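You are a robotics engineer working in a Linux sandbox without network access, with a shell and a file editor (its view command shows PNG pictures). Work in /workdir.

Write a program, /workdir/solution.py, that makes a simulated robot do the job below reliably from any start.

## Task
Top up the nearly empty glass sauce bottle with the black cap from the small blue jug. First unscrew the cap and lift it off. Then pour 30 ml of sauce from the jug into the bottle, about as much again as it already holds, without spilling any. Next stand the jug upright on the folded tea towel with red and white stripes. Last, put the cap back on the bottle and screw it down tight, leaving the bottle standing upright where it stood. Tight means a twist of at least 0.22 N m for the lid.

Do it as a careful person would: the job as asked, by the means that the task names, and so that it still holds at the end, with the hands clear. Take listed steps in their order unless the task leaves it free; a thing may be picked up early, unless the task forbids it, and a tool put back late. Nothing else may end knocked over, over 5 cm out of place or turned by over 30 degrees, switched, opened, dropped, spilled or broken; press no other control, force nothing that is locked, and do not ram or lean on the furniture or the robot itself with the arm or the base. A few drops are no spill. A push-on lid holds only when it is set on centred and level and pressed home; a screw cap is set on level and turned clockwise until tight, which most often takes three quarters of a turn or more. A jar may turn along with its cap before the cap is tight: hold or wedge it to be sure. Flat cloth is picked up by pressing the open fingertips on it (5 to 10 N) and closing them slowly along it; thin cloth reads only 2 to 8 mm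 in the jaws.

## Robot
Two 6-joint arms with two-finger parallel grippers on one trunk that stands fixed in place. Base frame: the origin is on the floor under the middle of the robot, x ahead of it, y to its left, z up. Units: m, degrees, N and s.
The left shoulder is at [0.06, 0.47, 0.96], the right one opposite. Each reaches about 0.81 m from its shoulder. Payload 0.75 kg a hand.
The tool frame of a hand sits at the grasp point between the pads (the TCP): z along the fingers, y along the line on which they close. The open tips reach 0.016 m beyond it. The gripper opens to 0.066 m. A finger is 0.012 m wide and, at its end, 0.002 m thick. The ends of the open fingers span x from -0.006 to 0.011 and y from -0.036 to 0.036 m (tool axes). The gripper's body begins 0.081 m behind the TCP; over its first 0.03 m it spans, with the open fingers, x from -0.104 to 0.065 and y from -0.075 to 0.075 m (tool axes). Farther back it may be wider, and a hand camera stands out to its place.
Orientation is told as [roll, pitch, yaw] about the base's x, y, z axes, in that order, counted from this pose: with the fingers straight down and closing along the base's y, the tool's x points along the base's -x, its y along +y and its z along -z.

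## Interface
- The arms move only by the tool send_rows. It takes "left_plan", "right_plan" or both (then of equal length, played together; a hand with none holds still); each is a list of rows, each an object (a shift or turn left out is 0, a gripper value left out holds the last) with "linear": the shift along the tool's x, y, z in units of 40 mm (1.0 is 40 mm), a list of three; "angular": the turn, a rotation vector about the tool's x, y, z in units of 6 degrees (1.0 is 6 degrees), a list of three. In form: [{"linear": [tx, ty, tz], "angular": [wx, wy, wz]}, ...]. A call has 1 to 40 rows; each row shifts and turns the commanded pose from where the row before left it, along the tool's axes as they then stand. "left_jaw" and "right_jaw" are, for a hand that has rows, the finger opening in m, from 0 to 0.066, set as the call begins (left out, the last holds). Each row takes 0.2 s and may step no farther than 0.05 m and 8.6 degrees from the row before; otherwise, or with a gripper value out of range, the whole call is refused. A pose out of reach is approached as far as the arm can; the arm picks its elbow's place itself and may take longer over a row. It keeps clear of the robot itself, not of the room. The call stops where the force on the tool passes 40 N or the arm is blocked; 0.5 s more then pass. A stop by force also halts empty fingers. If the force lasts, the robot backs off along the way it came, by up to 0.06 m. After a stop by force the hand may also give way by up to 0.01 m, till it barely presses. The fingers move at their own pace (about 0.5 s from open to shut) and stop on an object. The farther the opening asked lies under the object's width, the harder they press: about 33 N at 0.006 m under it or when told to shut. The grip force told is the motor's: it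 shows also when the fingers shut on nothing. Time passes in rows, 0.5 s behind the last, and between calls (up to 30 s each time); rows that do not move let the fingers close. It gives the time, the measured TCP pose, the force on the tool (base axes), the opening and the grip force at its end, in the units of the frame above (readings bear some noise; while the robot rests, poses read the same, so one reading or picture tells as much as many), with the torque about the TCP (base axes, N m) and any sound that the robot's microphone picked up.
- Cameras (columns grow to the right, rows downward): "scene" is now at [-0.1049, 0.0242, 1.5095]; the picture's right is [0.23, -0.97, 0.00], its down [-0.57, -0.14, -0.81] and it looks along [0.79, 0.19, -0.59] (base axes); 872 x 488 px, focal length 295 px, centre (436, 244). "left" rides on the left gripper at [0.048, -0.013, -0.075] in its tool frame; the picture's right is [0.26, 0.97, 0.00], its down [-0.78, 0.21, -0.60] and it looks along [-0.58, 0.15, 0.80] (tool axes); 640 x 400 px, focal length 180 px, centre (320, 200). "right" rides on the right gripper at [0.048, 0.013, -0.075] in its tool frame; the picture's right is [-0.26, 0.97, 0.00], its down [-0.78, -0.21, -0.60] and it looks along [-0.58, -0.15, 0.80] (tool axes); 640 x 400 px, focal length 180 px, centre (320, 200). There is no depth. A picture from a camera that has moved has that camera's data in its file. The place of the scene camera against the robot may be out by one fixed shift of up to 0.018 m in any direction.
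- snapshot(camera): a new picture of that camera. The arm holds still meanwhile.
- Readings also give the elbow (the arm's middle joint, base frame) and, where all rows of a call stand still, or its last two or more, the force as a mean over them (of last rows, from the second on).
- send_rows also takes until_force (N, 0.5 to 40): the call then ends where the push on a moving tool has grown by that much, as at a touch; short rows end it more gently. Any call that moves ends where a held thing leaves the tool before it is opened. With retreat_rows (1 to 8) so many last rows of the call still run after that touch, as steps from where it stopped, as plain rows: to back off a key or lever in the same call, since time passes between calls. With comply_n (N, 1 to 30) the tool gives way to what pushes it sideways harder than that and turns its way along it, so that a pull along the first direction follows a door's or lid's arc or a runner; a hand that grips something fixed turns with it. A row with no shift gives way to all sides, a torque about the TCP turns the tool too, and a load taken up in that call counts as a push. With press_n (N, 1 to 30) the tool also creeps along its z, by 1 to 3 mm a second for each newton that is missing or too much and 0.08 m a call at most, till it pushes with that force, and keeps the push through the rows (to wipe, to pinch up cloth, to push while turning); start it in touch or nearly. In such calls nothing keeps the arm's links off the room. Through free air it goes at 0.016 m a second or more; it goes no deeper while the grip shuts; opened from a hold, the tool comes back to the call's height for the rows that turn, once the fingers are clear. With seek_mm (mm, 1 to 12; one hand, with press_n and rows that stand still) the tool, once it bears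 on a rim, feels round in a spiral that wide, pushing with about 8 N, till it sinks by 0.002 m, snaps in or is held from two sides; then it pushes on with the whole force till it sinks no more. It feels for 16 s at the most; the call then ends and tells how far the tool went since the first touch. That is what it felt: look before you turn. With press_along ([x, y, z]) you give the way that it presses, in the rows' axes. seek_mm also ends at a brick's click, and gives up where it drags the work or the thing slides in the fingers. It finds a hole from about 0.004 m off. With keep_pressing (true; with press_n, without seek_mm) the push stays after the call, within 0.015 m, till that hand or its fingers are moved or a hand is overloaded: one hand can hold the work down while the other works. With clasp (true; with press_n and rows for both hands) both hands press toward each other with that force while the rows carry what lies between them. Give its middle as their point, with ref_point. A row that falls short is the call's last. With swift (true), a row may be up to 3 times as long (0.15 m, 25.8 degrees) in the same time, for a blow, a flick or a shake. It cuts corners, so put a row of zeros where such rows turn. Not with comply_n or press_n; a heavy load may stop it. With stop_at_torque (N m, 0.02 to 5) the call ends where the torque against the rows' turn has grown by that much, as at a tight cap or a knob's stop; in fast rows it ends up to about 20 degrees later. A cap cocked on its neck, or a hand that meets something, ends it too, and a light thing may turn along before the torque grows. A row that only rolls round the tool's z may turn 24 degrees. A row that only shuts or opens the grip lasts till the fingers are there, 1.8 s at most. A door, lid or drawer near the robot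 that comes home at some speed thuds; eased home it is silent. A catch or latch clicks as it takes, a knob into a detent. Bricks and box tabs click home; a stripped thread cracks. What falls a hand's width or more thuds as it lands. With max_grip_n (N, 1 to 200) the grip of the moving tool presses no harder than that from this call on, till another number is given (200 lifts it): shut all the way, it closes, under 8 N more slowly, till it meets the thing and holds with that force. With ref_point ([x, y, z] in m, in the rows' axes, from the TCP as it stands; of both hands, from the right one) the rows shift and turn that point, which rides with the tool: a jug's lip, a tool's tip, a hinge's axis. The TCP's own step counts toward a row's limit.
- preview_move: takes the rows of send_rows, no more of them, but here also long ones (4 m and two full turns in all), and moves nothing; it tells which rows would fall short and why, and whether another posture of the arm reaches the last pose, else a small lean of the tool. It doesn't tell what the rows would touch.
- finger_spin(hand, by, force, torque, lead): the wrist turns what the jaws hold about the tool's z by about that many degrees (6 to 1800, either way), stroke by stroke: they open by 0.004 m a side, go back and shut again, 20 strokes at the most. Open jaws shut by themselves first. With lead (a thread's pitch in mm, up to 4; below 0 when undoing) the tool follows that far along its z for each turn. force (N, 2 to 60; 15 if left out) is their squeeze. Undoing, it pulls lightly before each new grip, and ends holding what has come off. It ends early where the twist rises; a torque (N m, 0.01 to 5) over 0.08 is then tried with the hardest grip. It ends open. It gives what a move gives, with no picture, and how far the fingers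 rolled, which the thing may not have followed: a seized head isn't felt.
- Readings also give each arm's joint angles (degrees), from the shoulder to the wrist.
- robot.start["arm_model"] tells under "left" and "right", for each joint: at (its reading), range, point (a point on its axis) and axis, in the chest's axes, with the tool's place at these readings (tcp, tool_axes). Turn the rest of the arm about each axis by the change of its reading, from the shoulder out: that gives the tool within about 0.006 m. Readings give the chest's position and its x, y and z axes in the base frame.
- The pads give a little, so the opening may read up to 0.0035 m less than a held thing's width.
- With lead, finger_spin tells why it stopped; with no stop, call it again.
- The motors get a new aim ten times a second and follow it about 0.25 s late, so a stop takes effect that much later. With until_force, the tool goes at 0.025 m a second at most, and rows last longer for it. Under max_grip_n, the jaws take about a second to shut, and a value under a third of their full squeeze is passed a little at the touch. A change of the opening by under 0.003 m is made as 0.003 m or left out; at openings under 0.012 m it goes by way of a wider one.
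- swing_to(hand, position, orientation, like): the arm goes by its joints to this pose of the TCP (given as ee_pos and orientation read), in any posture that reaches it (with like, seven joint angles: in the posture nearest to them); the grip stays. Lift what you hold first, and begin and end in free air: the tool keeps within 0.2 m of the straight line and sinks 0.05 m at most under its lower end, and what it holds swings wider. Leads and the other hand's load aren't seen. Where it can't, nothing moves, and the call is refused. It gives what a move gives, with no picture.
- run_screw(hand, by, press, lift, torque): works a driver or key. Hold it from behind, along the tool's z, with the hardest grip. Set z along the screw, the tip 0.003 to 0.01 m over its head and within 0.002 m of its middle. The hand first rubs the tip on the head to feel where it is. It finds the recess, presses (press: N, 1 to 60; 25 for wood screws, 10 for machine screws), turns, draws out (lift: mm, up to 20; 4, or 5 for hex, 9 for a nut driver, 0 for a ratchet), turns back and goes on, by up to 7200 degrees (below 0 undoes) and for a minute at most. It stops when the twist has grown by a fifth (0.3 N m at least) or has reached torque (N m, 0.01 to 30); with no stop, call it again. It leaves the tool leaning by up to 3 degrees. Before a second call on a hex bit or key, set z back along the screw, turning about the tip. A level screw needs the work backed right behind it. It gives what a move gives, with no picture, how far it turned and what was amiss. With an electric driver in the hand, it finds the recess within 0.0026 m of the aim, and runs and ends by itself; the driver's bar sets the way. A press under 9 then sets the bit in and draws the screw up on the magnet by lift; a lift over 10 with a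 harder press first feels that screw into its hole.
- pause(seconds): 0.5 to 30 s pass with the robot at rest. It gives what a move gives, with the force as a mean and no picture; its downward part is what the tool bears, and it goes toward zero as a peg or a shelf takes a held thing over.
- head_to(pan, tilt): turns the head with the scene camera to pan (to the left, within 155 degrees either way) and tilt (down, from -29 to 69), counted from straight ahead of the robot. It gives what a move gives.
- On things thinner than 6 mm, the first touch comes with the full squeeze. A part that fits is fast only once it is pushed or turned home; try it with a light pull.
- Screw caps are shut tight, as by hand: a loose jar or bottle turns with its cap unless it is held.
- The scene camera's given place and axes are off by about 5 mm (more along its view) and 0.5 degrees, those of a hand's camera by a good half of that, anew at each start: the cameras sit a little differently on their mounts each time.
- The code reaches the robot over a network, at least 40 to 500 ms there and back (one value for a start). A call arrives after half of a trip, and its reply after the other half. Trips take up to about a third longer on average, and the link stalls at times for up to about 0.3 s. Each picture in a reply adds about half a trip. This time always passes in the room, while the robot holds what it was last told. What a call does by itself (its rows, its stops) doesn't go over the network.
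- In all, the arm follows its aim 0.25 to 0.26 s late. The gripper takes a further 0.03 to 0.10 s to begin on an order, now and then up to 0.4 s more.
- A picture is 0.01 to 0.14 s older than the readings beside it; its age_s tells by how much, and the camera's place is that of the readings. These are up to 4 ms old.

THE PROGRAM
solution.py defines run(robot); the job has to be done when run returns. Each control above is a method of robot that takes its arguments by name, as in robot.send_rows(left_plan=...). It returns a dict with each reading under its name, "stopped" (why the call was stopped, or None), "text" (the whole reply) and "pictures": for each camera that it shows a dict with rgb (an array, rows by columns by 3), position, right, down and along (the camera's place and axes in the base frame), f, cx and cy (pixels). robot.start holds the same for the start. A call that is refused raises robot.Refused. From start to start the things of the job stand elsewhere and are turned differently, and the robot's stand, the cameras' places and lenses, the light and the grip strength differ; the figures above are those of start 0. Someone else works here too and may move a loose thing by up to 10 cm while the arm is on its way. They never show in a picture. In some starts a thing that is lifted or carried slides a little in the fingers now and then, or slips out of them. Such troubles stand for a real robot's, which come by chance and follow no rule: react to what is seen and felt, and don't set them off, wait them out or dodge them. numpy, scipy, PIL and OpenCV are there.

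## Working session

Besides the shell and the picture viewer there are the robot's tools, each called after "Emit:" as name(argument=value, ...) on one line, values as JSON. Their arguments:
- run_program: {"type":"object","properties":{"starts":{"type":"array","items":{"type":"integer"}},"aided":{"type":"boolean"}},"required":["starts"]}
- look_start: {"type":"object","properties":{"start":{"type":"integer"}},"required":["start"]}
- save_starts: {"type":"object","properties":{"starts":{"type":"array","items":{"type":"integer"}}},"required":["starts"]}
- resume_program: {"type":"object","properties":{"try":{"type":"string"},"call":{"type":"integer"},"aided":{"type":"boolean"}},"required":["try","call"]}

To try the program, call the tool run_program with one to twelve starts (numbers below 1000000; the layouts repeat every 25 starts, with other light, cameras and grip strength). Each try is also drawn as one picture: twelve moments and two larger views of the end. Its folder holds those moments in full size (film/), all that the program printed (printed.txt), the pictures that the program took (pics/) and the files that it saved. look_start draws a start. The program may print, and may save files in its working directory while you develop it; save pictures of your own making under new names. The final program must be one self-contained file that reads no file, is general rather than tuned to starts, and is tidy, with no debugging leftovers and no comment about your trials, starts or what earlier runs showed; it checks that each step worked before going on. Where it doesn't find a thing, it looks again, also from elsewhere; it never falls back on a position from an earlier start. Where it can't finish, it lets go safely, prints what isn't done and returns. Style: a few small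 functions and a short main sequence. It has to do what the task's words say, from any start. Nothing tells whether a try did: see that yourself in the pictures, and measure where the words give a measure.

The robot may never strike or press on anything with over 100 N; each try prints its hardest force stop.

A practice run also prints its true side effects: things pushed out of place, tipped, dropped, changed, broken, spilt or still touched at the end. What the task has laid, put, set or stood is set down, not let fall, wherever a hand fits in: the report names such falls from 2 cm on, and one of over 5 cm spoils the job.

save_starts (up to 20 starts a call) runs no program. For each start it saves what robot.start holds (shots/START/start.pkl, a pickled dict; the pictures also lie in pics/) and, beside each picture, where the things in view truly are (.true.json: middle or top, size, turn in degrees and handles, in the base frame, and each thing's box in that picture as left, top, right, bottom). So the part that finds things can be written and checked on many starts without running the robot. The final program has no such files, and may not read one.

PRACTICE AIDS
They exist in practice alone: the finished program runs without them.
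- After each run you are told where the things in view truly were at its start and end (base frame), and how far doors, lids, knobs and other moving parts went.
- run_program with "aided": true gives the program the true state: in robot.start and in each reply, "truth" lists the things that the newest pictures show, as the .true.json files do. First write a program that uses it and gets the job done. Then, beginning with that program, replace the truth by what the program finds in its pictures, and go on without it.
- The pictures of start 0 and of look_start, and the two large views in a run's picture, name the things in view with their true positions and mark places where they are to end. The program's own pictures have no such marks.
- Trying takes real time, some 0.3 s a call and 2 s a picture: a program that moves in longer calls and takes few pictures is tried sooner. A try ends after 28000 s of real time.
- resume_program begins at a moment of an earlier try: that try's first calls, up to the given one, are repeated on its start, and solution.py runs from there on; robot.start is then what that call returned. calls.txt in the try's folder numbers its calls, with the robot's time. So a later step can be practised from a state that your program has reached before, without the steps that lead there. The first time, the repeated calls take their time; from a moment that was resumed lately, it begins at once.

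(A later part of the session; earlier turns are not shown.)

```bash
cd /workdir; cat src/e_hand.py src/f_plan.py
```

```text
# ---------------------------------------------------------------- hands

PLAY = np.array([0.16, 0.9, 0.4, 0.08, 0.15, 0.1])
SAG = np.array([0, 0.95, 0.4, 0, 0.2, 0])
OPEN, ALOFT = 0.066, 1.16


def rows_between(start, end):
    count = int(max(norm((end - start)[:3, 3]) / 0.048, norm(spin(inv(start) @ end)) / 8.4)) + 1
    way, twist = (end - start)[:3, 3] / count, spin(inv(start) @ end) / count
    return [{'linear': (way @ (start @ turn(*twist * k))[:3, :3] / 0.04).tolist(), 'angular': (twist / 6).tolist()}
            for k in range(count)]


class Hand:
    """An arm with sticky joints: its aim leads by their play while it moves, and rests in the middle of it."""

    def __init__(self, robot, name, readings):
        self.robot, self.name, self.readings = robot, name, readings
        self.side = 1 if name == 'left' else -1
        self.aim, self.bias = self.pose, -SAG
        picture = robot.start['pictures'][name]
        self.eye = inv(self.pose) @ find_eye(View(picture), self.pose, self.opening)
        self.home, self.gape, self.held, self.cover = self.pose, OPEN, None, []

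    @property
    def pose(self):
        roll, pitch, yaw = self.readings[self.name + '_orientation']
        return shift(*self.readings[self.name + '_ee_pos']) @ turn(z=yaw) @ turn(y=pitch) @ turn(x=roll) @ turn(y=180)

    @property
    def joints(self):
        return inverse(self.side, self.pose)

    @property
    def opening(self):
        return self.readings[self.name + '_grip_width']

    @property
    def load(self):
        """The pose of what the hand holds."""
        return self.pose @ self.held

    def send(self, rows, jaw=None, **options):
        """Play rows; gives why they were stopped, if they were."""
        if jaw is not None:
            options[self.name + '_jaw'], self.gape = jaw, jaw or self.gape
        for first in range(0, len(rows), 40):
            self.readings.update(self.robot.send_rows(**{self.name + '_plan': rows[first:first + 40]}, **options))
            stopped = self.readings['stopped']
            if stopped:
                self.aim = self.pose
                if 'left the tool' in stopped:
                    self.held = None
                return stopped

    def follow(self, path, jaw=None, rest=True):
        """Go along a run of joint angles."""
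        aims, way, last = [self.aim], np.zeros(6), self.joints
        for joints in path:
            moving = np.abs(joints - last) > 0.04
            way, last = np.where(moving, np.sign(joints - last), way), np.where(moving, joints, last)
            aims.append(forward(self.side, joints + self.bias + PLAY * way))
        if rest:
            aims += [aims[-1]] * 3 + [forward(self.side, path[-1] + self.bias)]
        self.aim = aims[-1]
        stopped = self.send([row for pair in zip(aims, aims[1:]) for row in rows_between(*pair)], jaw)
        if stopped:
            raise Trouble(f'the {self.name} hand was stopped: {stopped}')

    def move(self, pose, within=0.004, step=0.03, angle=6.0, jaw=None):
        """Go straight to a pose, and correct what the friction leaves."""
        path = trace(self.side, [self.pose] + glide(self.pose, pose, step, angle))
        if leeway(path) < -8:
            raise Trouble(f'the {self.name} arm cannot go that way')
        self.follow(path[1:], jaw)
        for _ in range(3):
            if norm((pose - self.pose)[:3, 3]) < within:
                break
            self.bias = np.clip(self.bias + path[-1] - self.joints, -SAG - 1.5, -SAG + 1.5)
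            self.follow(path[-1:])

    def swing(self, pose, jaw=None):
        """Go to a pose, or as near as the joints allow, by turning them evenly."""
        near = trace(self.side, [inward(self.side, pose, way) for way in np.arange(0, 0.15, 0.01)])
        start, end = self.joints, np.clip(near[np.argmax(near[:, 2] > 40)], LOWEST - 4, HIGHEST + 4)
        shares = (1 - np.cos(np.linspace(0, np.pi, int(np.abs(end - start).max() / 4) + 4)[1:])) / 2
        self.bias = -SAG
        self.follow(start + shares[:, None] * (end - start), jaw)

    def travel(self, pose, jaw=None):
        """Go to a pose by way of the free air over the counter."""
        for stop in (self.pose, pose):
            if stop[2, 3] < ALOFT - 0.02:
                self.swing(raised(self.side, stop, ALOFT - stop[2, 3]))
        self.swing(pose, jaw)

    def carry(self, pose, **how):
        self.move(pose @ inv(self.held), **how)

    def facing(self, heading):
        """The turn of the held thing, upright, at which the fingers point toward a heading."""
        return turn(z=heading - bearing(inv(self.held)[:3, 2]))

    def roll(self, to, step=10, **options):
        """Turn the last joint to an angle; gives whether a stop ended that."""
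        angle = self.side * (self.joints[5] - to)
        count = int(abs(angle) / step) + 1
        self.aim = self.aim @ turn(z=angle)
        return bool(self.send([{'angular': [0, 0, angle / count / 6]}] * count, **options))

    def grip(self, opening):
        self.send([{}] * 4, opening)
        return self.opening

    def let_go(self, back=0.07):
        self.grip(self.gape)
        self.held, self.cover = None, []
        self.move(self.pose @ shift(z=-back), within=0.01, step=0.015)

    def look(self):
        view = View(self.robot.snapshot(camera=self.name)['pictures'][self.name])
        view.pose = self.pose @ self.eye
        view.hide(finger_shape(self.opening) + self.cover, self.pose)
        view.clear[362:] = 0
        return view

    def find(self, shape, guess, loose, tilt, twist=15, view=None):
        view = view or self.look()
        found = [locate(view, shape, guess, loose, tilt, twist)]
        if found[0][1] < 0.25:
            found.append(locate(view, shape, guess, max(loose, 0.025), 10, 30))
        pose, quality = max(found, key=lambda entry: entry[1])
        if quality < 0.22:
            raise Trouble(f'the {self.name} hand does not see its thing where it should be')
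        return pose

    def check(self, shape, loose=0.006, tilt=6, twist=10):
        """See how the thing sits in the fingers now."""
        self.held = inv(self.pose) @ self.find(shape, self.load, loose, tilt, twist)
# ---------------------------------------------------------------- grips and plans

LEFT, RIGHT = 1, -1
LIP, MOUTH = np.array([0.0385, 0, 0.1]), 0.168
STAGES = (18, 0.075, 0.03), (30, 0.02), (72, 0.013)
STATION, ASIDE = shift(0.3, 0.06, 1.05), shift(0.36, -0.36, 1.14)
TILTED = shift(0.3, 0.04, 1.05) @ turn(z=120) @ turn(y=30) @ turn(z=-120)
HAND = np.vstack([box((-26, 27), range(-75, 76, 30), (-81, -111)), box((40, 62), (-25, 25), (-72, -92)),
                  box((-110, -70), (-21, 21), (-95, -140)), box((-35, 35), (-35, 35), (-150, -195, -240)),
                  box((-20, 20), (-50, 50), [-45])])


def upright(pose):
    """The same axis and foot, without the turn about that axis."""
    sideways = np.cross([0, 0, 1], pose[:3, 2])
    return put(turn(*sideways / (norm(sideways) + 1e-9) * lean(pose)), pose[:3, 3])


def neck_grip(heading, dip):
    return shift(z=0.14) @ pointing(heading, dip) @ shift(-0.003, 0, -0.008)


def body_grip(heading):
    return shift(z=0.075) @ pointing(heading, 14) @ shift(-0.003)


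def cap_grip(roll):
    return shift(z=0.171) @ pointing(-60, 90, roll) @ shift(-0.001, 0, -0.0045)


def collar_grip(heading, dip):
    return shift(z=0.083) @ pointing(heading, dip) @ shift(-0.003, 0, -0.004)


@cache
def handle_grip(side):
    """One finger through the jug's handle, from its right (1) or its left (-1)."""
    (point,), (along,) = handle_line([0.7])
    pose = np.eye(4)
    pose[:3] = np.array([along, np.cross([0, side, 0], along), [0, side, 0], point]).T
    return pose @ turn(y=30) @ shift(-0.003, 0, -0.001)


def pouring(heading, tilt, rise, back=0.001):
    """The jug's pose against the bottle's foot, its lip over the mouth."""
    return turn(z=heading) @ shift(-back, 0, MOUTH + rise) @ turn(y=tilt) @ shift(*-LIP)


def ready(bottle, heading):
    """The jug's pose before and after the pour, clear above the bottle."""
    return inward(RIGHT, bottle @ pouring(heading, -6, 0.14, 0.03), 0.06)


def parked(grip):
    """The right tool's pose that keeps what it holds out of the head's view of the counter."""
    return ASIDE @ turn(z=50 - bearing(grip[:3, 2])) @ grip


def bottle_posts(bottle):
    return [(bottle[:3, 3], 0.025, 0.11), (bottle[:3, 3], 0.016, 0.17)]


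def jug_posts(jug):
    height = jug[2, 3] - COUNTER + 0.1
    return [(jug[:3, 3], 0.039, height), (apply(jug, [-0.055, 0, 0]), 0.02, height - 0.01)]


def costs(options, margins, prune):
    """The options that leave room, each with its cost; a margin of 1 is ample, one of 0 too tight."""
    limit = 1.0
    for option in options:
        cost = 0
        for margin in margins(*option):
            cost += np.exp(-4 * margin)
            if cost >= limit:
                break
        else:
            limit = cost if prune else limit
            yield option, -np.log(cost) / 4


def rank(options, margins):
    """The options that leave room, the roomiest first, each with its overall margin."""
    return sorted(costs(options, margins, False), key=lambda entry: -entry[1])


def rate(options, margins):
    """The roomiest option and its overall margin."""
    return [(None, 0), *costs(options, margins, True)][-1]


def choose(what, options, margins):
    best = rate(options, margins)[0]
    if best is None:
        raise Trouble('no room to ' + what)
    return best


def ease(side, *poses):
    """The margin of the joints on the way through these poses."""
    way = [pose for pair in zip(poses, poses[1:]) for pose in glide(*pair, 0.15, 30)]
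    return (leeway(trace(side, [poses[0]] + way), 46) + 4) / 13


def swept(tool):
    """Points of the hand as it comes up to a pose."""
    return np.vstack([apply(tool @ shift(z=-back), HAND) for back in (0, 0.04, 0.08)])


def left_margins(survey, tool, rise):
    """The margins for the left hand to come up to a thing and to lift it."""
    yield survey.gap(swept(tool)) / 0.05 + 0.1
    yield ease(LEFT, tool @ shift(z=-0.09), tool, raised(LEFT, tool, rise))


def right_margins(survey, thing, grip):
    """The margins for the right hand to come up to a thing and to carry it aside."""
    tool = thing @ grip
    yield ease(RIGHT, tool) + 1
    yield survey.gap(swept(tool) + [0, 0, 0.015]) / 0.05
    yield ease(RIGHT, tool @ shift(z=-0.08), tool, raised(RIGHT, tool, 0.21), parked(grip))


def apart(points, place, radius, height):
    """How far the points stay from a round thing that stands at a place."""
    off = points - place
    return np.hypot(np.maximum(norm(off[:, :2], axis=1) - radius, 0), np.maximum(off[:, 2] - height, 0)).min()


def spots(depth, least):
    """Places that lie so deep inside an area, the deepest first."""
    places, depths = GRID[::4, ::4].reshape(-1, 3), depth[::4, ::4].ravel()
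    return [shift(*places[k]) for k in np.argsort(-depths) if depths[k] > least and places[k, 0] < 0.7 and places[k, 1] < 0.3]


def plan_bottle_pick(survey, bottle):
    def margins(heading, dip):
        yield 1.5 - abs(dip - 30) / 20
        yield from left_margins(survey, upright(bottle) @ neck_grip(heading, dip), 0.13)

    return choose('take the bottle', product(range(-110, 41, 10), (30, 22, 38)), margins)


def plan_body_pick(survey, bottle):
    return choose('take the open bottle', product(range(0, 131, 10)),
                  lambda heading: right_margins(survey, upright(bottle), body_grip(heading)))[0]


def plan_handle(survey, jug):
    return choose("take the jug's handle", [(1,), (-1,)], lambda side: right_margins(survey, jug, handle_grip(side)))[0]


def lookout(eye, azimuth, flip, dip, askance):
    """The left tool's pose against the bottle's foot, from which its camera sees the bottle past the cap."""
    camera = pointing(azimuth + 180, dip, 180 * flip) @ turn(x=-askance)
    return put(camera, apply(turn(z=azimuth), [0.18, 0, 0.165 + dip / 1000])) @ inv(eye)


class PourPlanner:
    """Where the spout points and from where the left hand watches, for a bottle at a place."""

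    def __init__(self, survey, eye):
        self.survey, self.eye = survey, eye

    @staticmethod
    def sight(heading, aside, flip, dip):
        return (heading + aside) % 360, flip, dip, 26 if (aside > 0) == flip else 38

    @cache
    def pourer(self, place, side, heading):
        ways = [shift(*place) @ pouring(heading, *stage) @ handle_grip(side) for stage in STAGES]
        return min(ease(RIGHT, parked(handle_grip(side)), ready(shift(*place), heading) @ handle_grip(side), *ways),
                   self.survey.gap(apply(ways[1], HAND)) / 0.05)

    @cache
    def watcher(self, place, sight):
        tool = shift(*place) @ lookout(self.eye, *sight)
        return min(ease(LEFT, tool @ shift(z=-0.04), tool), self.survey.gap(swept(tool)) / 0.05 + 0.1)

    @cache
    def between(self, side, sight):
        watcher = apply(lookout(self.eye, *sight), np.vstack([HAND, box((-15, 15), (-15, 15), [20])]))
        pourer = np.vstack([apply(handle_grip(side), HAND), *JUG_BODY[::2], JUG_BODY[-1]])
        return min(cdist(watcher, apply(pouring(0, *stage), pourer)).min() for stage in STAGES) / 0.04 - 0.3

    @cache
    def rate(self, place, side, label=None):
        def margins(heading, aside, flip, dip):
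            yield self.pourer(place, side, heading)
            yield 2.5 * abs(np.sin(np.radians(aside))) - 1.0
            yield 1.6 - abs(dip - 20) / 35
            yield 2 if label is None else (abs(wrap(heading + aside - label)) - 55) / 50
            yield self.between(side, self.sight(0, aside, flip, dip))
            yield self.watcher(place, self.sight(heading, aside, flip, dip))

        headings = [heading for heading in range(-180, 180, 15) if self.pourer(place, side, heading) > 0]
        asides = [sign * angle for angle in (90, 75, 105, 60, 120, 45, 135) for sign in (side, -side)]
        return rate(product(headings, asides, (0, 1), (25, 5, 38)), margins)

    def plan(self, bottle, side):
        """The spout's heading, and the left tool's pose against the bottle's foot."""
        best = self.rate(tuple(bottle[:3, 3]), side, bearing(bottle[:3, 0]))[0]
        if best is None:
            raise Trouble('no room to pour')
        return best[0], lookout(self.eye, *self.sight(*best))


def stand_options(survey, planner, side):
    """Spots and headings for standing the open bottle, pouring into it and taking it up again."""
    rests = [spot[:3, 3] for spot in spots(survey.cloth, 0.05)]

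    def margins(spot, heading):
        yield (survey.room(spot[:3, 3]) - 0.028) / 0.035
        yield from right_margins(survey, spot, body_grip(heading))
        yield max((apart(swept(spot @ body_grip(heading)), rest, 0.045, 0.12) for rest in rests), default=0) / 0.05
        yield planner.rate(tuple(spot[:3, 3]), side)[1]

    return rank(product(spots(survey.ground, 0.035), range(20, 121, 10)), margins)


def rate_stand(options, jug, side):
    """The best of these options with the jug standing by, each out of the way of the hand that comes for the other."""
    tool = jug @ handle_grip(side)
    way = np.vstack([swept(tool), apply(raised(RIGHT, tool, 0.1), HAND)])

    def margins(stand, margin):
        spot, heading = stand
        yield margin
        yield (min(norm((spot - pose)[:2, 3]) for pose in (jug, tool, raised(RIGHT, jug, 0.12))) - 0.07) / 0.05
        yield (apart(way, spot[:3, 3], 0.024, 0.17) - 0.005) / 0.05
        yield min(apart(swept(spot @ body_grip(heading)), *post) for post in jug_posts(jug)) / 0.05

    return rate(options, margins)


def plan_stand(survey, jug, side, eye):
    """Where the right hand stands the open bottle, and from which heading."""
    best = rate_stand(stand_options(survey, PourPlanner(survey, eye), side), jug, side)[0]
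    if best is None:
        raise Trouble('no room to stand the bottle')
    return best[0]


def plan_jug_move(survey, start, eye):
    """How the left hand takes the jug, and where it stands it for the right hand, leaving room for the bottle."""
    def pick_margins(heading, dip):
        yield (abs(wrap(2 * heading + 180)) / 2 - 35) / 25
        yield (dip - 25) / 17
        yield from left_margins(survey, start @ collar_grip(heading, dip), 0.07)

    def rate_grip(jug):
        def margins(option, margin):
            grip = collar_grip(*option)
            yield margin
            yield from left_margins(survey, jug @ grip, 0.07)
            yield ease(LEFT, raised(LEFT, start @ grip, 0.07), shift(z=0.07) @ jug @ grip)
        return rate(grips, margins)

    def margins(spot, yaw, side):
        jug = spot @ turn(z=yaw)
        yield (survey.room(spot[:3, 3]) - 0.03) / 0.035
        yield from right_margins(survey, jug, handle_grip(side))
        yield rate_stand(stands[side], jug, side)[1]
        yield rate_grip(jug)[1]

    grips, planner = rank(product(range(0, 360, 10), (45, 38, 31)), pick_margins), PourPlanner(survey, eye)
    stands = {side: stand_options(survey, planner, side) for side in (1, -1)}
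    spot, yaw, _ = choose('move the jug', product(spots(survey.ground, 0.04), range(-180, 180, 15), (1, -1)), margins)
    return collar_grip(*rate_grip(spot @ turn(z=yaw))[0][0]), spot @ turn(z=yaw)


def plan_rest(survey, grip, way):
    """The jug's pose on the towel, out of the way of the hand that will come for the bottle."""
    def margins(spot, yaw):
        jug = spot @ turn(z=yaw) @ shift(z=0.017)
        yield (survey.cloth[survey.cells(spot[:3, 3])] - 0.028) / 0.04
        yield min(apart(way, *post) for post in jug_posts(jug)) / 0.05
        yield from right_margins(survey, jug, grip)

    spot, yaw = choose('stand the jug on the towel', product(spots(survey.cloth, 0.045), range(-180, 180, 15)), margins)
    return spot @ turn(z=yaw) @ shift(z=0.017)
```

```bash
cd /workdir; cat src/g_job.py
```

```text
# ---------------------------------------------------------------- finding, taking and setting down

def scene(job):
    return View(job.robot.snapshot(camera='scene')['pictures']['scene'])


def outlooks(job):
    """Pictures of the counter: from the head, from the head turned, then from an empty hand."""
    yield scene(job)
    for pan in (32, -12, 10):
        job.robot.head_to(pan=pan, tilt=40)
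        yield scene(job)
    for hand in (job.left, job.right):
        if hand.held is None:
            hand.swing(shift(0.38, 0.16 * hand.side, 1.2) @ pointing(-30 * hand.side, 40))
            view = hand.look()
            hand.swing(hand.home)
            yield view


def seek(job, shape, name):
    """Where a thing stands, and the head's picture of the counter."""
    for count, view in enumerate(outlooks(job)):
        pose, quality = search(view, shape)
        if quality > 0.27:
            return pose, view if count < 4 else scene(job)
    raise Trouble(f'the {name} is not to be seen on the counter')


def take(hand, shape, pose, grip, width, backs):
    """Home in on a thing that is in view and shut on it; grip gives the tool's pose for a pose of the thing."""
    expected, pose = pose, hand.find(shape, pose, 0.04, 7, 20)
    for back, loose, tilt in zip(backs, (0.025, 0.006), (5, 2)):
        hand.move(grip(pose) @ shift(z=-back), within=0.002)
        pose = hand.find(shape, pose, loose, tilt)
    if norm(middle_of(shape, pose) - middle_of(shape, expected)) > 0.055:
        raise Trouble(f'what the {hand.name} hand came for has moved')
    hand.move(grip(pose), within=0.0015, step=0.01)
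    held = inv(hand.pose) @ pose
    if abs(hand.grip(0) - width) > 0.004:
        raise Trouble(f'the {hand.name} hand did not get a proper hold')
    hand.held = held
    return pose


def pick(job, hand, shape, seen, grip, width, backs, opening=OPEN):
    """Take a thing from the counter and raise it a little; gives where it stood by this hand's readings."""
    straight = bearing(seen[:3, 3] - shoulder(hand.side))
    heading = straight + np.clip(wrap(bearing(grip(seen)[:3, 2]) - straight), -30, 30)
    hand.travel(shift(*grip(seen)[:2, 3], COUNTER + 0.09) @ pointing(heading, 40) @ shift(z=-0.17), opening)
    pose = take(hand, shape, job.drift @ seen, grip, width, backs)
    job.drift = shift(*(pose - seen)[:3, 3])
    grasped = hand.held
    hand.move(shift(z=0.03) @ hand.pose, step=0.008)
    hand.check(shape, 0.01, 10)
    slid = hand.held @ inv(grasped)
    if norm(slid[:3, 3]) > 0.01 or norm(spin(slid)[:2]) > 16:
        set_down(hand, pose)
        raise Trouble(f'what the {hand.name} hand lifted slid in its fingers')
    return pose


def set_down(hand, pose):
    """Lower what the hand holds till the hand no longer follows, and leave it there."""
    tool, lags = pose @ inv(hand.held), []
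    hand.move(shift(z=0.04) @ tool)
    for height in np.arange(0.035, -0.06, -0.005):
        hand.follow(trace(hand.side, [shift(z=height) @ tool]), rest=False)
        lags.append(hand.pose[2, 3] - tool[2, 3] - height)
        if lags[-1] > min(lags) + 0.008:
            hand.follow([hand.joints])
            hand.let_go()
            return hand.travel(hand.home)
    raise Trouble(f'the {hand.name} hand finds nothing to set its thing on')


def hoist(job, hand, height):
    """Raise what the hand holds, upright, to a height over the counter."""
    level = put(turn(z=bearing(hand.load[:3, 0])), hand.load[:3, 3])
    hand.carry(raised(hand.side, level, COUNTER + job.drift[2, 3] + height - level[2, 3]), step=0.02, angle=4)


def park(job):
    """Take what the right hand holds out of the head's view of the counter."""
    right = job.right
    if norm((right.load - ASIDE)[:3, 3]) > 0.05:
        if right.load[2, 3] < COUNTER + 0.19:
            hoist(job, right, 0.21)
        right.move(parked(inv(right.held)))


def over_place(job):
    """The bottle's pose in the left hand, clear of everything near the place where it stood."""
    place = job.stood[:3, 3]
    return raised(LEFT, shift(*place) @ job.left.facing(bearing(place - shoulder(LEFT))), 0.135)


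def fetch_bottle(job):
    """The left hand lifts the shut bottle by its neck; gives where it stood and how it was taken."""
    shape = bottle_shape(job.level)
    seen, view = seek(job, shape, 'bottle')
    heading, dip = plan_bottle_pick(Survey(view), seen)
    return seen, pick(job, job.left, shape, seen, lambda pose: upright(pose) @ neck_grip(heading, dip), 0.024, [0.05]), heading, dip


def fetch_jug(job):
    """The right hand lifts the jug by its handle."""
    if job.right.held is None:
        seen, view = seek(job, JUG, 'jug')
        job.side = plan_handle(Survey(view, seen), seen)
        grip = handle_grip(job.side)
        pick(job, job.right, JUG, seen, lambda pose: pose @ grip, 0.009, (0.06, 0.03), 0.032)
    park(job)


def fetch_open_bottle(job):
    """The right hand lifts the open bottle by its body."""
    if job.right.held is None:
        shape = bottle_shape(job.level, capped=False)
        seen, view = seek(job, shape, 'open bottle')
        heading = plan_body_pick(Survey(view, posts=jug_posts(job.spot)), seen)
        pick(job, job.right, shape, seen, lambda pose: upright(pose) @ body_grip(heading), 0.046, (0.085, 0.05))
        park(job)


# ---------------------------------------------------------------- the cap

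def offer(job, capped):
    """Hold the bottle aslant, its top toward the left hand; gives its shape with the sauce lying level."""
    right = job.right
    if lean(right.load) < 15:
        right.carry(STATION @ right.facing(90))
        right.carry(TILTED @ right.facing(90))
    shape = bottle_shape(job.level, right.load[2, :3], capped)
    right.check(shape[capped:])
    return shape


def grip_cap(job, roll):
    """Shut the left hand on the cap, which is on the bottle."""
    left = job.left
    left.swing(TILTED @ cap_grip(roll) @ shift(z=-0.09), 0.048)
    shape = offer(job, True)
    take(left, shape, job.right.load, lambda pose: upright(pose) @ cap_grip(roll), 0.028, (0.045, 0.022))
    with suppress(Trouble):
        left.check(shape, 0.003, 2)
    left.held = turn(x=180) @ upright(turn(x=180) @ left.held @ shift(z=0.1558))
    left.cover = [apply(left.held @ shift(z=-0.1558), piece) for piece in CAP]


def withdraw(job):
    """Draw the left hand away from the bottle, with the cap if a light pull shows it loose; gives whether it was."""
    left, right = job.left, job.right
    before = inv(right.pose) @ left.pose
    left.follow(trace(LEFT, glide(left.pose, left.pose @ shift(z=-0.014), 0.004)))
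    rise = -(inv(right.pose @ before) @ left.pose)[2, 3]
    print('rise', rise)
    if rise > 0.007 and left.opening > 0.02:
        left.move(left.pose @ shift(z=-0.05), within=0.01, step=0.01)
        return True
    left.follow([left.joints])
    left.let_go()
    return False


def seat_cap(job, across):
    """Hook the cap's lower edge over the neck and tip it on; gives whether it sank into place."""
    left, right = job.left, job.right

    def over(bottle, ahead, height, tilt):
        return upright(bottle) @ turn(z=90) @ shift(ahead / 1000, across, MOUTH + height / 1000) @ turn(y=tilt) @ inv(left.held)

    def feel(*keys):
        poses = [left.pose] + [over(bottle, *key) for key in keys]
        left.follow(trace(LEFT, [pose for pair in zip(poses, poses[1:]) for pose in glide(*pair, 0.002, 2)]), rest=False)
        return [1000 * ((inv(base) @ left.load)[2, 3] - MOUTH) for base in (bottle, right.pose @ link)]

    if lean(right.load) < 15:
        left.swing(over(TILTED, 5, 80, 22))
    shape, bottle = offer(job, False), right.load
    for height, loose, tilt in ((45, 0.03, 7), (20, 0.008, 3), (12, 0.004, 2)):
        left.move(over(bottle, 5, height, 22), within=0.002)
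        bottle = left.find(shape, bottle, loose, tilt)
    link = inv(right.pose) @ bottle
    left.move(over(bottle, 5, 10, 22), within=0.001)
    touch, rim = feel((5, -6, 22))
    sunk = rim - feel((5, touch + 2, 22), (-6, touch + 1.5, 22), (-5, touch - 4, 0), (-1, touch - 12, 0))[1]
    print('touch', touch, rim, 'sunk', sunk)
    return sunk > 4.5


# ---------------------------------------------------------------- the sauce

WANTED, PER_MM, PER_DEGREE = 30, 1.51, 2.15


def watch(job, shape, seen, tool):
    """Bring the left hand's camera beside the bottle; gives the bottle's pose by that hand's readings."""
    left = job.left
    left.travel(upright(job.drift @ seen) @ tool @ shift(z=-0.04))
    bottle = left.find(shape, job.drift @ seen, 0.04, 7, 20)
    left.move(upright(bottle) @ tool)
    return left.find(shape, bottle, 0.008, 3)


def trickle(job, bottle, heading, jug):
    """Tilt the jug bit by bit, its lip steered over the mouth, till the sauce has risen far enough."""
    left, right = job.left, job.right
    tilt, loose, rises = 20, 0.03, iter((0.04, 0.02))
    while tilt < 88:
        view = left.look()
        job.level = gauge(view, bottle)
        job.first_level = job.first_level or job.level
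        missing = WANTED - PER_MM * (job.level - job.first_level)
        if missing < 1.5:
            return
        if fit(view, bottle_shape(job.level, capped=False), bottle, bottle, [0.001] * 3 + [0.5] * 3)[1] < 0.2:
            raise Trouble('the bottle is no longer under the spout')
        jug = left.find(JUG, jug, loose, 300 * loose + 1, 300 * loose + 1, view)
        rise, before = next(rises, 0.013 + max(0, 42 - tilt) / 2500), right.load
        tilt += np.clip(0.75 * missing / PER_DEGREE, 0.8, 3.5)
        print('pour', round(job.level, 1), round(missing, 1), 'lip', ((apply(inv(upright(bottle) @ turn(z=heading)) @ jug, LIP) - [0, 0, MOUTH]) * 1000).round(1), spin(inv(upright(bottle) @ turn(z=heading)) @ jug).round(1), 'next', tilt)
        right.carry(before @ inv(jug) @ upright(bottle) @ pouring(heading, tilt, rise), within=0.002, step=0.008, angle=2)
        job.robot.pause(seconds=1.5 if missing < 12 else 0.5)
        jug, loose = jug @ inv(before) @ right.load, 0.005
    raise Trouble('the jug gives no more sauce')


# ---------------------------------------------------------------- the steps of the job

def lift_bottle(job):
    """take up the bottle"""
    left, right = job.left, job.right
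    if right.held is None:
        if left.held is None:
            job.place, job.stood, job.approach, job.dip = fetch_bottle(job)
            left.carry(over_place(job))
        label = -bearing(inv(left.held)[:3, 2])
        left.carry(STATION @ left.facing(-55 + np.clip(wrap(-40 - label), -30, 40)))
        right.swing(STATION @ body_grip(90) @ shift(z=-0.12))
        take(right, BOTTLE[2:], left.load, lambda pose: upright(pose) @ body_grip(90), 0.046, [0.06])
        left.let_go(0.1)
        left.swing(left.home)
    right.check(BOTTLE[1:])
    right.move(parked(inv(right.held)))


def move_jug(job):
    """stand the jug where the right hand can take its handle"""
    left = job.left
    if left.held is None:
        seen, view = seek(job, JUG, 'jug')
        grip, job.spot = plan_jug_move(Survey(view, seen), seen, left.eye)
        pick(job, left, JUG, seen, lambda pose: pose @ grip, 0.06, (0.085, 0.055))
    hoist(job, left, 0.06)
    left.carry(shift(z=0.06) @ job.drift @ job.spot, step=0.02, angle=4)
    left.check(JUG)
    set_down(left, job.drift @ job.spot)
    seen, view = seek(job, JUG, 'jug')
    plan_handle(Survey(view, seen), seen)


def unscrew(job):
    """unscrew the cap and lift it off"""
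    left, right = job.left, job.right
    if left.held is None:
        grip_cap(job, 160)
        left.roll(160)
        if not withdraw(job):
            raise Trouble('the cap is still on')
    left.swing(left.home)
    right.carry(STATION @ right.facing(90))
    right.move(parked(inv(right.held)))


def stand_bottle(job):
    """stand the open bottle near the jug"""
    right = job.right
    if right.held is not None:
        park(job)
        jug, view = seek(job, JUG, 'jug')
        spot, job.heading = plan_stand(Survey(view), jug, plan_handle(Survey(view, jug), jug), job.left.eye)
        right.carry(raised(RIGHT, job.drift @ spot @ right.facing(job.heading), 0.2))
        right.check(bottle_shape(job.level, capped=False))
        set_down(right, job.drift @ spot @ right.facing(job.heading))


def pour(job):
    """pour 30 ml into the bottle"""
    left, right, shape = job.left, job.right, bottle_shape(job.level, capped=False)
    fetch_jug(job)
    seen, view = seek(job, shape, 'open bottle')
    heading, tool = PourPlanner(Survey(view), left.eye).plan(seen, job.side)
    base = upright(job.drift @ seen)
    try:
        bottle = watch(job, shape, seen, tool)
        right.carry(ready(base, heading))
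        right.carry(base @ pouring(heading, *STAGES[0]))
        trickle(job, bottle, heading, shift(*(bottle - base)[:3, 3]) @ right.load)
    finally:
        if right.held is not None and lean(right.load) > 12:
            if lean(right.load) > 40:
                right.carry(right.load @ shift(*LIP) @ turn(y=-16) @ shift(0, 0, 0.005) @ shift(*-LIP), within=0.01, angle=4)
                job.robot.pause(seconds=1)
            right.carry(ready(base, heading))
            park(job)
        left.travel(left.home)


def rest_jug(job):
    """stand the jug on the towel"""
    right = job.right
    fetch_jug(job)
    bottle, view = seek(job, bottle_shape(job.level, capped=False), 'open bottle')
    right.check(JUG, tilt=10)
    spot = plan_rest(Survey(view, posts=bottle_posts(bottle)), inv(right.held), swept(upright(bottle) @ body_grip(job.heading)))
    right.carry(raised(RIGHT, job.drift @ spot, 0.19))
    set_down(right, job.drift @ spot)
    job.spot, quality = search(scene(job), JUG, spot[:3, 3])
    if quality < 0.25 or norm((job.spot - spot)[:3, 3]) > 0.05:
        raise Trouble('the jug does not stand in the middle of the towel')


def screw_on(job):
    """put the cap back on and screw it tight"""
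    left = job.left
    fetch_open_bottle(job)
    if left.held is None:
        grip_cap(job, -160)
    elif seat_cap(job, next(job.offsets)):
        job.turned = 0
        left.roll(155)
    else:
        withdraw(job)
        raise Trouble('the cap did not go onto the neck')
    start = left.joints[5]
    stopped = left.roll(-160, 6, stop_at_torque=0.35)
    job.turned += start - left.joints[5]
    print('turned', job.turned, stopped, left.readings['left_moment'])
    if stopped and job.turned < 150:
        left.roll(160)
    if withdraw(job) or not stopped or job.turned < 150:
        raise Trouble('the cap is not tight')
    left.swing(left.home)


def return_bottle(job):
    """stand the bottle where it stood"""
    left, right, shape = job.left, job.right, bottle_shape(job.level)
    if left.held is None and right.held is None:
        fetch_bottle(job)
    elif left.held is None:
        right.carry(STATION @ right.facing(90))
        right.check(shape[1:], twist=90)
        heading = -55 + np.clip(wrap(bearing(right.load[:3, 0]) - bearing(job.stood[:3, 0]) + job.approach + 55), -30, 40)
        left.swing(STATION @ neck_grip(heading, job.dip) @ shift(z=-0.12), OPEN)
        take(left, shape, right.load, lambda pose: upright(pose) @ neck_grip(heading, job.dip), 0.024, [0.06])
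        right.let_go(0.1)
        right.swing(right.home)
    left.carry(over_place(job))
    left.check(shape)
    set_down(left, upright(job.stood) @ left.facing(job.approach))
    bottle, quality = search(scene(job), shape, job.place[:3, 3])
    if quality < 0.22 or norm((bottle - job.place)[:3, 3]) > 0.04:
        raise Trouble('the bottle does not stand where it stood')


STEPS = [lift_bottle, move_jug, unscrew, stand_bottle, pour, rest_jug, screw_on, return_bottle]


def recover(job):
    """Send the empty hands home."""
    for hand in (job.left, job.right):
        if hand.opening < 0.004:
            hand.held = None
        if hand.held is None and norm((hand.pose - hand.home)[:3, 3]) > 0.04:
            with suppress(Trouble):
                hand.let_go()
            hand.travel(hand.home)


def attempt(step, job):
    """Try a step a few times; gives whether it worked."""
    for _ in range(5):
        try:
            step(job)
            return True
        except (Trouble, job.robot.Refused) as trouble:
            print(f'Trying to {step.__doc__}: {trouble}.')
        with suppress(Trouble, job.robot.Refused):
            recover(job)
    return False


def run(robot):
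    readings = dict(robot.start)
    job = SimpleNamespace(robot=robot, left=Hand(robot, 'left', readings), right=Hand(robot, 'right', readings),
                          drift=np.eye(4), level=24, first_level=None, turned=0, offsets=cycle((0, 0.0015, -0.0015, 0.003, -0.003)))
    for count, step in enumerate(STEPS):
        if not attempt(step, job):
            return print('Not done:', '; '.join(step.__doc__ for step in STEPS[count:]))
    print('Done.')
```

```bash
cd /workdir; cat mk.sh mock.sh; ls dev; cat dev/log.py; cat dev/mock.py; cat dev/sub.py; cat dev/res.py
```

```text
#!/bin/bash
cd /workdir; cat src/a_geom.py > solution.py; for f in b_vis c_fit d_scene e_hand f_plan g_job; do printf '\n\n' >> solution.py; python3 -c "print(open('src/$f.py').read().strip())" >> solution.py; done
for f in "$@"; do cat dev/$f.py >> solution.py; done; python3 -m py_compile solution.py
export OMP_NUM_THREADS=1 OPENBLAS_NUM_THREADS=1; cd /workdir; R=${1:-"range(25)"}; (python3 dev/mock.py "list($R)[::2]" > /tmp/m0 2>&1 & python3 dev/mock.py "list($R)[1::2]" > /tmp/m1 2>&1; wait); cat /tmp/m0 /tmp/m1 | grep -v '^ *$' | sed -E 's/calls [0-9]+ clock [0-9]+//; s/(trickle|fetch_[a-z_]*)\///g'
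S.py
arm0.py
bund.py
cache.py
cfg.py
cons.py
crop.py
dbg.py
e1.py
e2.py
e3.py
e4.py
e5.py
e6.py
e7.py
e8.py
f1.py
f2.py
f3.py
f4.py
f5.py
f6.py
f7.py
feas.py
fing.py
fing2.py
fitfr.py
fitjug.py
g1.py
g2.py
g3.py
g4.py
gmap.py
layouts.py
lib0.py
log.py
loop.py
many.py
many2.py
mix.py
mock.py
mont.py
obs.py
old.py
plot.py
pmap.py
pz.py
q1.py
rect.py
refit.py
res.py
sh.py
sub.py
t1.py
t2.py
t3.py
tmap.py
tplan.py
tplan2.py
tplan3.py
tscene.py
var.py
vis0.py
vr.py
vz.py
w1.py
w2.py
x1.py
x2.py
x3.py
x4.py
x5.py
x6.py
zoom.py


# ---- development logging
import pickle, time, traceback, sys, base64, copy
np.set_printoptions(suppress=True, linewidth=200, precision=4)
SHOTS, LAST, STATES, SPENT, TIMES = [], {}, {}, {}, []
def thing(name):
    l=[x for x in LAST.get('truth') or [] if x['name']==name and x['centre'][0]<.78]
    return l[0] if l else None
def true(*names):
    return ' '.join(f"{n[:5]}{np.round(np.array(t['centre'])*1000).astype(int)}y{t.get('yaw')}t{t.get('tilt')}" for n in names or ('hot sauce bottle','cream jug','lid') for t in [thing(n)] if t)
def caller(k=2):
    f=sys._getframe(k); names=[]
    while f and f.f_code.co_name not in ('run','_run'): names.append(f.f_code.co_name); f=f.f_back
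    return '/'.join(n for n in names[::-1] if n not in('find','<lambda>','<genexpr>','<listcomp>','attempt','wrapped','take','pick'))
def keep(tag,view,shape,T,q,guess=None,a=()):
    SHOTS.append(dict(tag=tag.split('/')[0],rgb=view.rgb.astype(np.uint8),cam=view.pose,f=view.focal,c=view.centre,clear=view.clear.astype(np.uint8),T=T,guess=guess,args=a,q=q,shape=[tuple(p) for p in shape],truth=LAST.get('truth'),readings={k:v for k,v in LAST.items() if k[:5] in('left_','right')}))
_locate=locate
def locate(view,shape,guess,*a,**k):
    T,q=_locate(view,shape,guess,*a,**k); tag=caller()
    print(f"[{LAST.get('n')}] #{len(SHOTS)} {tag} q{q:.2f}",((middle_of(shape,T)-middle_of(shape,guess))*1000).round().astype(int),spin(T@inv(guess)).round().astype(int),true() if VERBOSE else '',flush=True)
    keep(tag,view,shape,T,q,guess,a)
    return T,q
_search=search
def search(view,shape,near=None):
    T,q=_search(view,shape,near); tag=caller()
    print(f"[{LAST.get('n')}] #{len(SHOTS)} {tag} scene q{q:.2f}",(T[:2,3]*1000).round(),round(bearing(T[:3,0])),'' if near is None else ((T[:3,3]-near)*1000).round()); keep(tag,view,shape,T,q)
    return T,q
_choose=choose
def choose(what,options,margins):
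    r=_choose(what,options,margins); print('plan',what,[x[:2,3] if isinstance(x,np.ndarray) else x for x in r],np.round(list(margins(*r)),1)); return r
class Spy:
    def __init__(s,r): s.r=r; s.start=r.start; s.Refused=r.Refused; LAST.update(r.start); LAST['n']=0
    def __getattr__(s,name):
        def call(**k):
            t=time.time(); x=getattr(s.r,name)(**k); SPENT[name]=round(SPENT.get(name,0)+time.time()-t,1); TIMES.append((LAST['n']+1,caller(),round(time.time()-t,1),round(x.get('clock',0)-LAST['clock'],1))); LAST['n']+=1; LAST.update({a:b for a,b in x.items() if a!='pictures'})
            extra=[l[:160] for l in x['text'].split('\n') if any(w in l.lower() for w in('sound','stopped','hear','short'))]
            if extra: print(f"[{LAST['n']}]",caller(),extra)
            return x
        return call
_grip=Hand.grip
def grip(self,opening):
    w=_grip(self,opening); print(f"[{LAST['n']}]",caller(),self.name,'grip',w,true()); return w
Hand.grip=grip
VERBOSE=False; RESUME=None; UNTIL=None
def save(job,name):
    d={k:v for k,v in vars(job).items() if k not in('robot','left','right')}
    for h in (job.left,job.right): d[h.name]={k:v for k,v in vars(h).items() if k not in('robot','readings')}
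    STATES[name]=(LAST['n'],copy.deepcopy(d),dict(job.left.readings,pictures=None,text=None)); print('== ',name,'at call',LAST['n'],flush=True)
def wrapped(step):
    def wrapped(job):
        if UNTIL==step.__name__: save(job,UNTIL); raise SystemExit
        save(job,step.__name__); return step(job)
    wrapped.__name__=step.__name__; wrapped.__doc__=step.__doc__
    return wrapped
_run=run
def run(robot):
    global STEPS
    t0=time.time(); spy=Spy(robot)
    STEPS=[wrapped(s) for s in STEPS]
    try:
        if RESUME:
            name,(n,d,readings)=pickle.loads(base64.b64decode(RESUME)); LAST['n']=n; readings.update(robot.start)
            job=SimpleNamespace(**d,robot=spy)
            for side in ('left','right'):
                h=Hand.__new__(Hand); vars(h).update(d[side],robot=spy,readings=readings); setattr(job,side,h)
            if 'experiment' in globals(): experiment(job)
            else:
                for step in STEPS[[s.__name__ for s in STEPS].index(name):]: step(job)
        else: _run(spy)
    except SystemExit: pass
    except Exception: traceback.print_exc(limit=-3,file=sys.stdout)
    finally:
        open('times.txt','w').write('\n'.join(' '.join(map(str,t)) for t in TIMES)); pickle.dump(SHOTS,open('shots.pkl','wb')); pickle.dump(STATES,open('states.pkl','wb')); print('calls',LAST['n'],'clock',LAST['clock'],'real',round(time.time()-t0),SPENT,'cpu',round(time.process_time()),time.strftime('%T',time.gmtime(t0)))
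import sys,os,json,pickle,time
from PIL import Image
for _f in ('a_geom','b_vis','c_fit','d_scene','e_hand','f_plan','g_job'): exec(compile(open(f'/workdir/src/{_f}.py').read(),_f,'exec'))
from scipy.spatial import cKDTree
from scipy.spatial.transform import Rotation
np.set_printoptions(suppress=True,linewidth=200,precision=3)
PLAY=PLAY*0; SAG=SAG*0
V='-v' in sys.argv
def load(f):
    d=json.load(open(f[:-4]+'.json')); d['rgb']=np.array(Image.open(f).convert('RGB')); return d
def dense(lo,hi,n=12): 
    g=[np.linspace(a,b,max(2,int(abs(b-a)/n)+2)) for a,b in zip(lo,hi)]; return np.array(list(product(*g)))/1000
BODY=np.vstack([dense((-26,-75,-111),(27,75,-81)),dense((40,-25,-92),(62,25,-72)),dense((-110,-21,-140),(-70,21,-95)),dense((-70,-21,-125),(40,21,-85)),dense((-35,-35,-240),(35,35,-111))])
def fingers(w): return np.vstack([apply(shift(y=s*w/2),dense((-a,s*b,z0),(a,s*c,z1),8)) for s in(1,-1) for a,b,c,z0,z1 in((6,0,3,0,16),(12,2,12,-20,0),(22,5,26,-72,-25))])
PTS={'bottle':np.vstack([circle(z,np.interp(z,[0,84,110,134,168],[24,24,19.5,12,12]),AROUND[::2]) for z in np.arange(0,169,4)]),
 'jug':np.vstack([(1-t)*p[:48]+t*p[48:] for p in JUG_BODY for t in (0,.25,.5,.75,1)]+JUG_HANDLE+[circle(0,15)]),'cap':np.vstack([circle(z,14.6,AROUND[::2]) for z in (156,163,171)])}
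class Mock:
    class Refused(Exception): pass
    def __init__(m,s):
        m.s=s; t=json.load(open(f'/workdir/shots/{s}/pics/000_scene.true.json'))['things']; g=lambda n:[x for x in t if x['name']==n][0]
        b,j,w=g('hot sauce bottle'),g('cream jug'),g('folded tea towel'); m.start=pickle.load(open(f'/workdir/shots/{s}/start.pkl','rb'))
        m.T={'bottle':shift(*b['centre'][:2],.915)@turn(z=b['yaw']-90),'jug':shift(*j['centre'][:2],.915)@turn(z=j['yaw']+180)@shift(.018)}; m.T['cap']=m.T['bottle'].copy(); m.T0=dict(m.T)
        m.towel=shift(*w['centre'][:2],.915)@turn(z=w['yaw']); S=[]
        for x in t:
            if x['name'] in('date stamp','empty seltzer can','empty carton','folded tea towel','dirty plate'): S.append((x['name'][-5:],apply(shift(*x['centre'])@turn(z=x['yaw']),dense(-500*np.array(x['size']),500*np.array(x['size']),8))))
            if x['name']=='can crusher ram':
                S.append(('crusher',dense((-50,-50,0),(50,50,300))+[*x['centre'][:2],.915]))
                S+=[('carton',dense((-48,-48,0),(48,48,235))+[x['centre'][0]+.072,x['centre'][1]-.4-.115*k,.915]) for k in range(3)]
        m.static=[(n,cKDTree(p)) for n,p in S]
        m.pic=load(f'/workdir/shots/{s}/pics/000_scene.png'); B,J=pickle.load(open(f'/workdir/shots/{s}/found.pkl','rb')); m.off=(B-m.T['bottle'])[:3,3]; v=View(m.pic)
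        mask=cv2.dilate(sum(v.silhouette([x for part in sh for x in part[0]],shift(*m.off)@T) for sh,T in((BOTTLE,m.T['bottle']),(JUG,m.T['jug']))),disc(3)); m.bare=cv2.inpaint(m.pic['rgb'],(mask>0).astype(np.uint8),3,cv2.INPAINT_TELEA)
        m.cmd={n:shift(.3004,.47*k,1.158)@turn(y=180) for n,k in(('left',1),('right',-1))}; m.at=dict(m.cmd); m.w={'left':.066,'right':.066}; m.hold={'left':None,'right':None}
        m.on=True; m.thread=280; m.level=24; m.near={}; m.clock=0; m.calls=0; m.step=''; m.lee={}; m.start.update(m.read())
    def read(m):
        d={'stopped':None}
        for n in m.cmd:
            y,p,r=Rotation.from_matrix((m.at[n]@turn(y=180))[:3,:3]).as_euler('ZYX',True); d.update({n+'_ee_pos':m.at[n][:3,3],n+'_orientation':[r,p,y],n+'_grip_width':m.w[n],n+'_moment':0})
        return d
    def head_to(m,**k): pass
    def pause(m,seconds): m.clock+=seconds
    def snapshot(m,camera):
        m.clock+=1
        if camera!='scene': return {'pictures':{camera:m.start['pictures'][camera]}}
        p=dict(m.pic,rgb=m.bare.copy()); v=View(p); held=[h[0] for h in m.hold.values() if h]
        if 'jug' not in held: p['rgb'][v.silhouette(JUG_BODY+JUG_HANDLE,shift(*m.off)@m.T['jug'])>0]=(40,80,180)
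        if 'bottle' not in held: p['rgb'][v.silhouette(BOTTLE[3].pieces+BOTTLE[4].pieces,shift(*m.off)@m.T['bottle'])>0]=(150,30,20)
        return {'pictures':{'scene':p}}
    def note(m,key,d,who):
        key=(m.step,key)
        if d<m.near.get(key,(9,))[0]: m.near[key]=(d,who)
    def send_rows(m,**k):
        n='left' if 'left_plan' in k else 'right'; o='right' if n=='left' else 'left'; side=1 if n=='left' else -1; jaw=k.get(n+'_jaw'); m.calls+=1; stopped=None; m.clock+=.8
        f=sys._getframe(1); names=[]
        while f.f_code.co_name!='attempt': names.append(f.f_code.co_name); f=f.f_back
        who='/'.join(x for x in names[-2::-1] if x not in('send','follow','wrapped'))+str(m.calls)
        if jaw: m.w[n]=jaw; m.hold[n]=None
        elif jaw==0:
            tcp=m.at[n][:3,3]; name=min(m.T,key=lambda x:norm(apply(m.T[x],PTS[x])-tcp,axis=1).min()); p=apply(inv(m.T[name]),tcp); name=name if name=='jug' else 'cap' if p[2]>.165 else 'bottle'; m.hold[n]=(name,inv(m.at[n])@m.T[name])
            m.w[n]={'cap':.0286,'bottle':.046 if p[2]<.1 else .024,'jug':.009 if p[0]<-.045 else .06}[name]
        for row in k[n+'_plan']:
            m.clock+=.2; a=np.array(row.get('angular',[0,0,0]))*6; m.cmd[n]=m.cmd[n]@shift(*np.array(row.get('linear',[0,0,0]))*.04)@turn(*a); m.at[n]=m.cmd[n]; h=m.hold[n]
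            if h and h[0]=='cap':
                c=inv(m.T['bottle'])@m.at[n]@h[1]; r=np.hypot(*apply(c,[0,0,.1558])[:2])
                if 'roll' in names and r<.004:
                    m.thread=np.clip(m.thread+a[2],-10,999); m.on=m.thread>0
                    if m.thread>280 and a[2]>0: stopped='torque'
                low=apply(c,[0,0,.1558])[2]; floor=.1665 if lean(c)>5 else .1585
                if m.on: m.at[n]=shift(*m.T['bottle'][:3,2]*(.1558-low))@m.at[n]
                elif r<.02 and low<floor: m.at[n]=shift(*m.T['bottle'][:3,2]*(floor-low))@m.at[n]
            elif h:
                T=m.at[n]@h[1]; q=apply(inv(m.towel),T[:3,3]); floor=.932 if abs(q[0])<.083 and abs(q[1])<.108 else .915
                if T[2,3]<floor: m.at[n]=shift(z=floor-T[2,3])@m.at[n]
            if h: m.T[h[0]]=m.at[n]@h[1]
            if m.on and not(m.hold['left'] and m.hold['left'][0]=='cap'): m.T['cap']=m.T['bottle']
            q=inverse(side,m.at[n]); e=np.r_[q-LOWEST,HIGHEST-q]; key=(m.step,n[0]+str(e.argmin()%6+1))
            if e.min()<m.lee.get(key,(1e9,))[0]: m.lee[key]=(e.min(),who)
            if q[2]<m.lee.get((m.step,n[0]+'elbow'),(1e9,))[0]+40: m.lee[(m.step,n[0]+'elbow')]=(q[2]-40,who)
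            m.level=max(m.level,24+(lean(m.T['jug'])-45)*2.15/1.51)
            def cloud(n):
                s=1 if n=='left' else -1; a,b=inverse(s,m.at[n])[:2]; el=(shift(*shoulder(s))@turn(z=-s*a)@turn(y=b+CRANK)@shift(z=UPPER_ARM))[:3,3]; wr=apply(m.at[n],[0,0,-WRIST])
                return np.vstack([apply(m.at[n],BODY)]+[el+t*(wr-el)+np.vstack([np.eye(3),-np.eye(3)])*.04 for t in np.linspace(0,1,9)]),apply(m.at[n],fingers(m.w[n]))
            body,fing=cloud(n); mine=[(n[0].upper(),body),(n[0]+'fing',fing)]+([(h[0],apply(m.T[h[0]],PTS[h[0]]))] if h else [])
            others=m.static+[(o[0].upper(),cKDTree(np.vstack(cloud(o))))]+[(x,cKDTree(apply(m.T[x],PTS[x]))) for x in m.T if not(h and h[0]==x) and not(x=='cap' and m.on)]
            for a_,P in mine:
                if a_ not in m.T or not{'set_down','pick','hoist'}&set(names): m.note(a_+'-counter',P[P[:,0]>.27,2].min(initial=9)-.915,who)
                for b_,tree in others:
                    if {a_,b_}=={'cap','bottle'} or (b_ in 'LR' and a_ in m.T and m.hold[o] and 'jug' not in (a_,m.hold[o][0])) or (a_,b_)==('jug','towel') and 'set_down' in names: continue
                    if a_[1:]=='fing' and b_ in m.T and ({'take','let_go','roll','withdraw','seat_cap'}&set(names) or h and h[0]=='cap' and m.on): continue
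                    m.note(a_+'-'+b_,tree.query(P,distance_upper_bound=.05)[0].min(),who)
            if stopped: m.cmd[n]=m.at[n]; break
        return dict(m.read(),stopped=stopped)
def which(shape): return M.T['jug' if shape[0].colour=='blue' else 'bottle']
def locate(view,shape,*a): return which(shape),.5
def search(view,shape,near=None): return shift(*M.off)@which(shape),.5
def fit(*a): return None,.5
def gauge(*a): return M.level
def find_eye(view,tool,opening): return tool@{1:put(turn(-31.14,-23.99,72.45),np.array([.0482,-.0128,-.0747])),-1:put(turn(-25.67,-33.38,100.81),np.array([.0482,.0128,-.0747]))}[int(np.sign(tool[1,3]))]
_choose,_attempt,_print=choose,attempt,print
def choose(what,options,margins):
    r=_choose(what,options,margins); mg=np.round(list(margins(*r)),1); PL.append(f"{what.split()[0][:5]}{what.split()[-1][:3]}:{mg.min()}@{mg.argmin()}")
    if what in('move the jug','stand the bottle'): PL.append(f'{r[0][:2,3].round(2)}{r[1]}:0@')
    if V: _print('plan',what,[x[:2,3] if isinstance(x,np.ndarray) else x for x in r],mg)
    return r
_plan=PourPlanner.plan
def plan(s,b,side): r=s.rate(tuple(b[:3,3]),side,bearing(b[:3,0])); PL.append(f'{side}{r[0]}{r[1]:.1f}:0@'); return _plan(s,b,side)
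PourPlanner.plan=plan
def attempt(step,job): M.step=step.__name__; return _attempt(step,job)
def print(*a):
    if V or a[0][:3]=='Try' and a[0] not in PL0: _print(*a); PL0.append(a[0])
for s in eval(sys.argv[1]):
    M=Mock(s); PL=[]; PL0=[]; t0=time.time(); run(M)
    d=inv(M.T0['bottle'])@M.T['bottle']
    _print(f'== {s} calls {M.calls} clock {M.clock:.0f} {time.time()-t0:.0f}s off {norm(d[:3,3])*1000:.0f} yaw {spin(d)[2]:.0f}',*[p for p in PL if float(p.split(':')[1].split('@')[0])<.55])
    _print('   ',*[f'{k[0]}:{k[1]}={v[0]*1000:.0f}({v[1]})' for k,v in M.near.items() if v[0]<.018 and k[1] not in('jug-bottle','lfing-R') or v[0]<.003],*[f'{k[0]}:{k[1]}={v[0]:.0f}deg({v[1]})' for k,v in M.lee.items() if v[0]<-1],flush=True)
def sub(p,a,b):
    p='/workdir/'+p; s=open(p).read(); assert a in s,(p,a); open(p,'w').write(s.replace(a,b))
def between(p,a,b,new):
    p='/workdir/'+p; s=open(p).read(); i=s.index(a); j=s.index(b,i) if b else len(s); open(p,'w').write(s[:i]+new+s[j:])
import sys,glob,pickle,base64
S=pickle.load(open(glob.glob(f'/workdir/runs/{sys.argv[1]}*')[0]+'/states.pkl','rb')); n=sys.argv[2]
open('/workdir/solution.py','a').write(f"RESUME={base64.b64encode(pickle.dumps((n,S[n])))!r}\n"+(f"UNTIL={sys.argv[3]!r}\n" if len(sys.argv)>3 else ''))
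print('resume at call',S[n][0])
```

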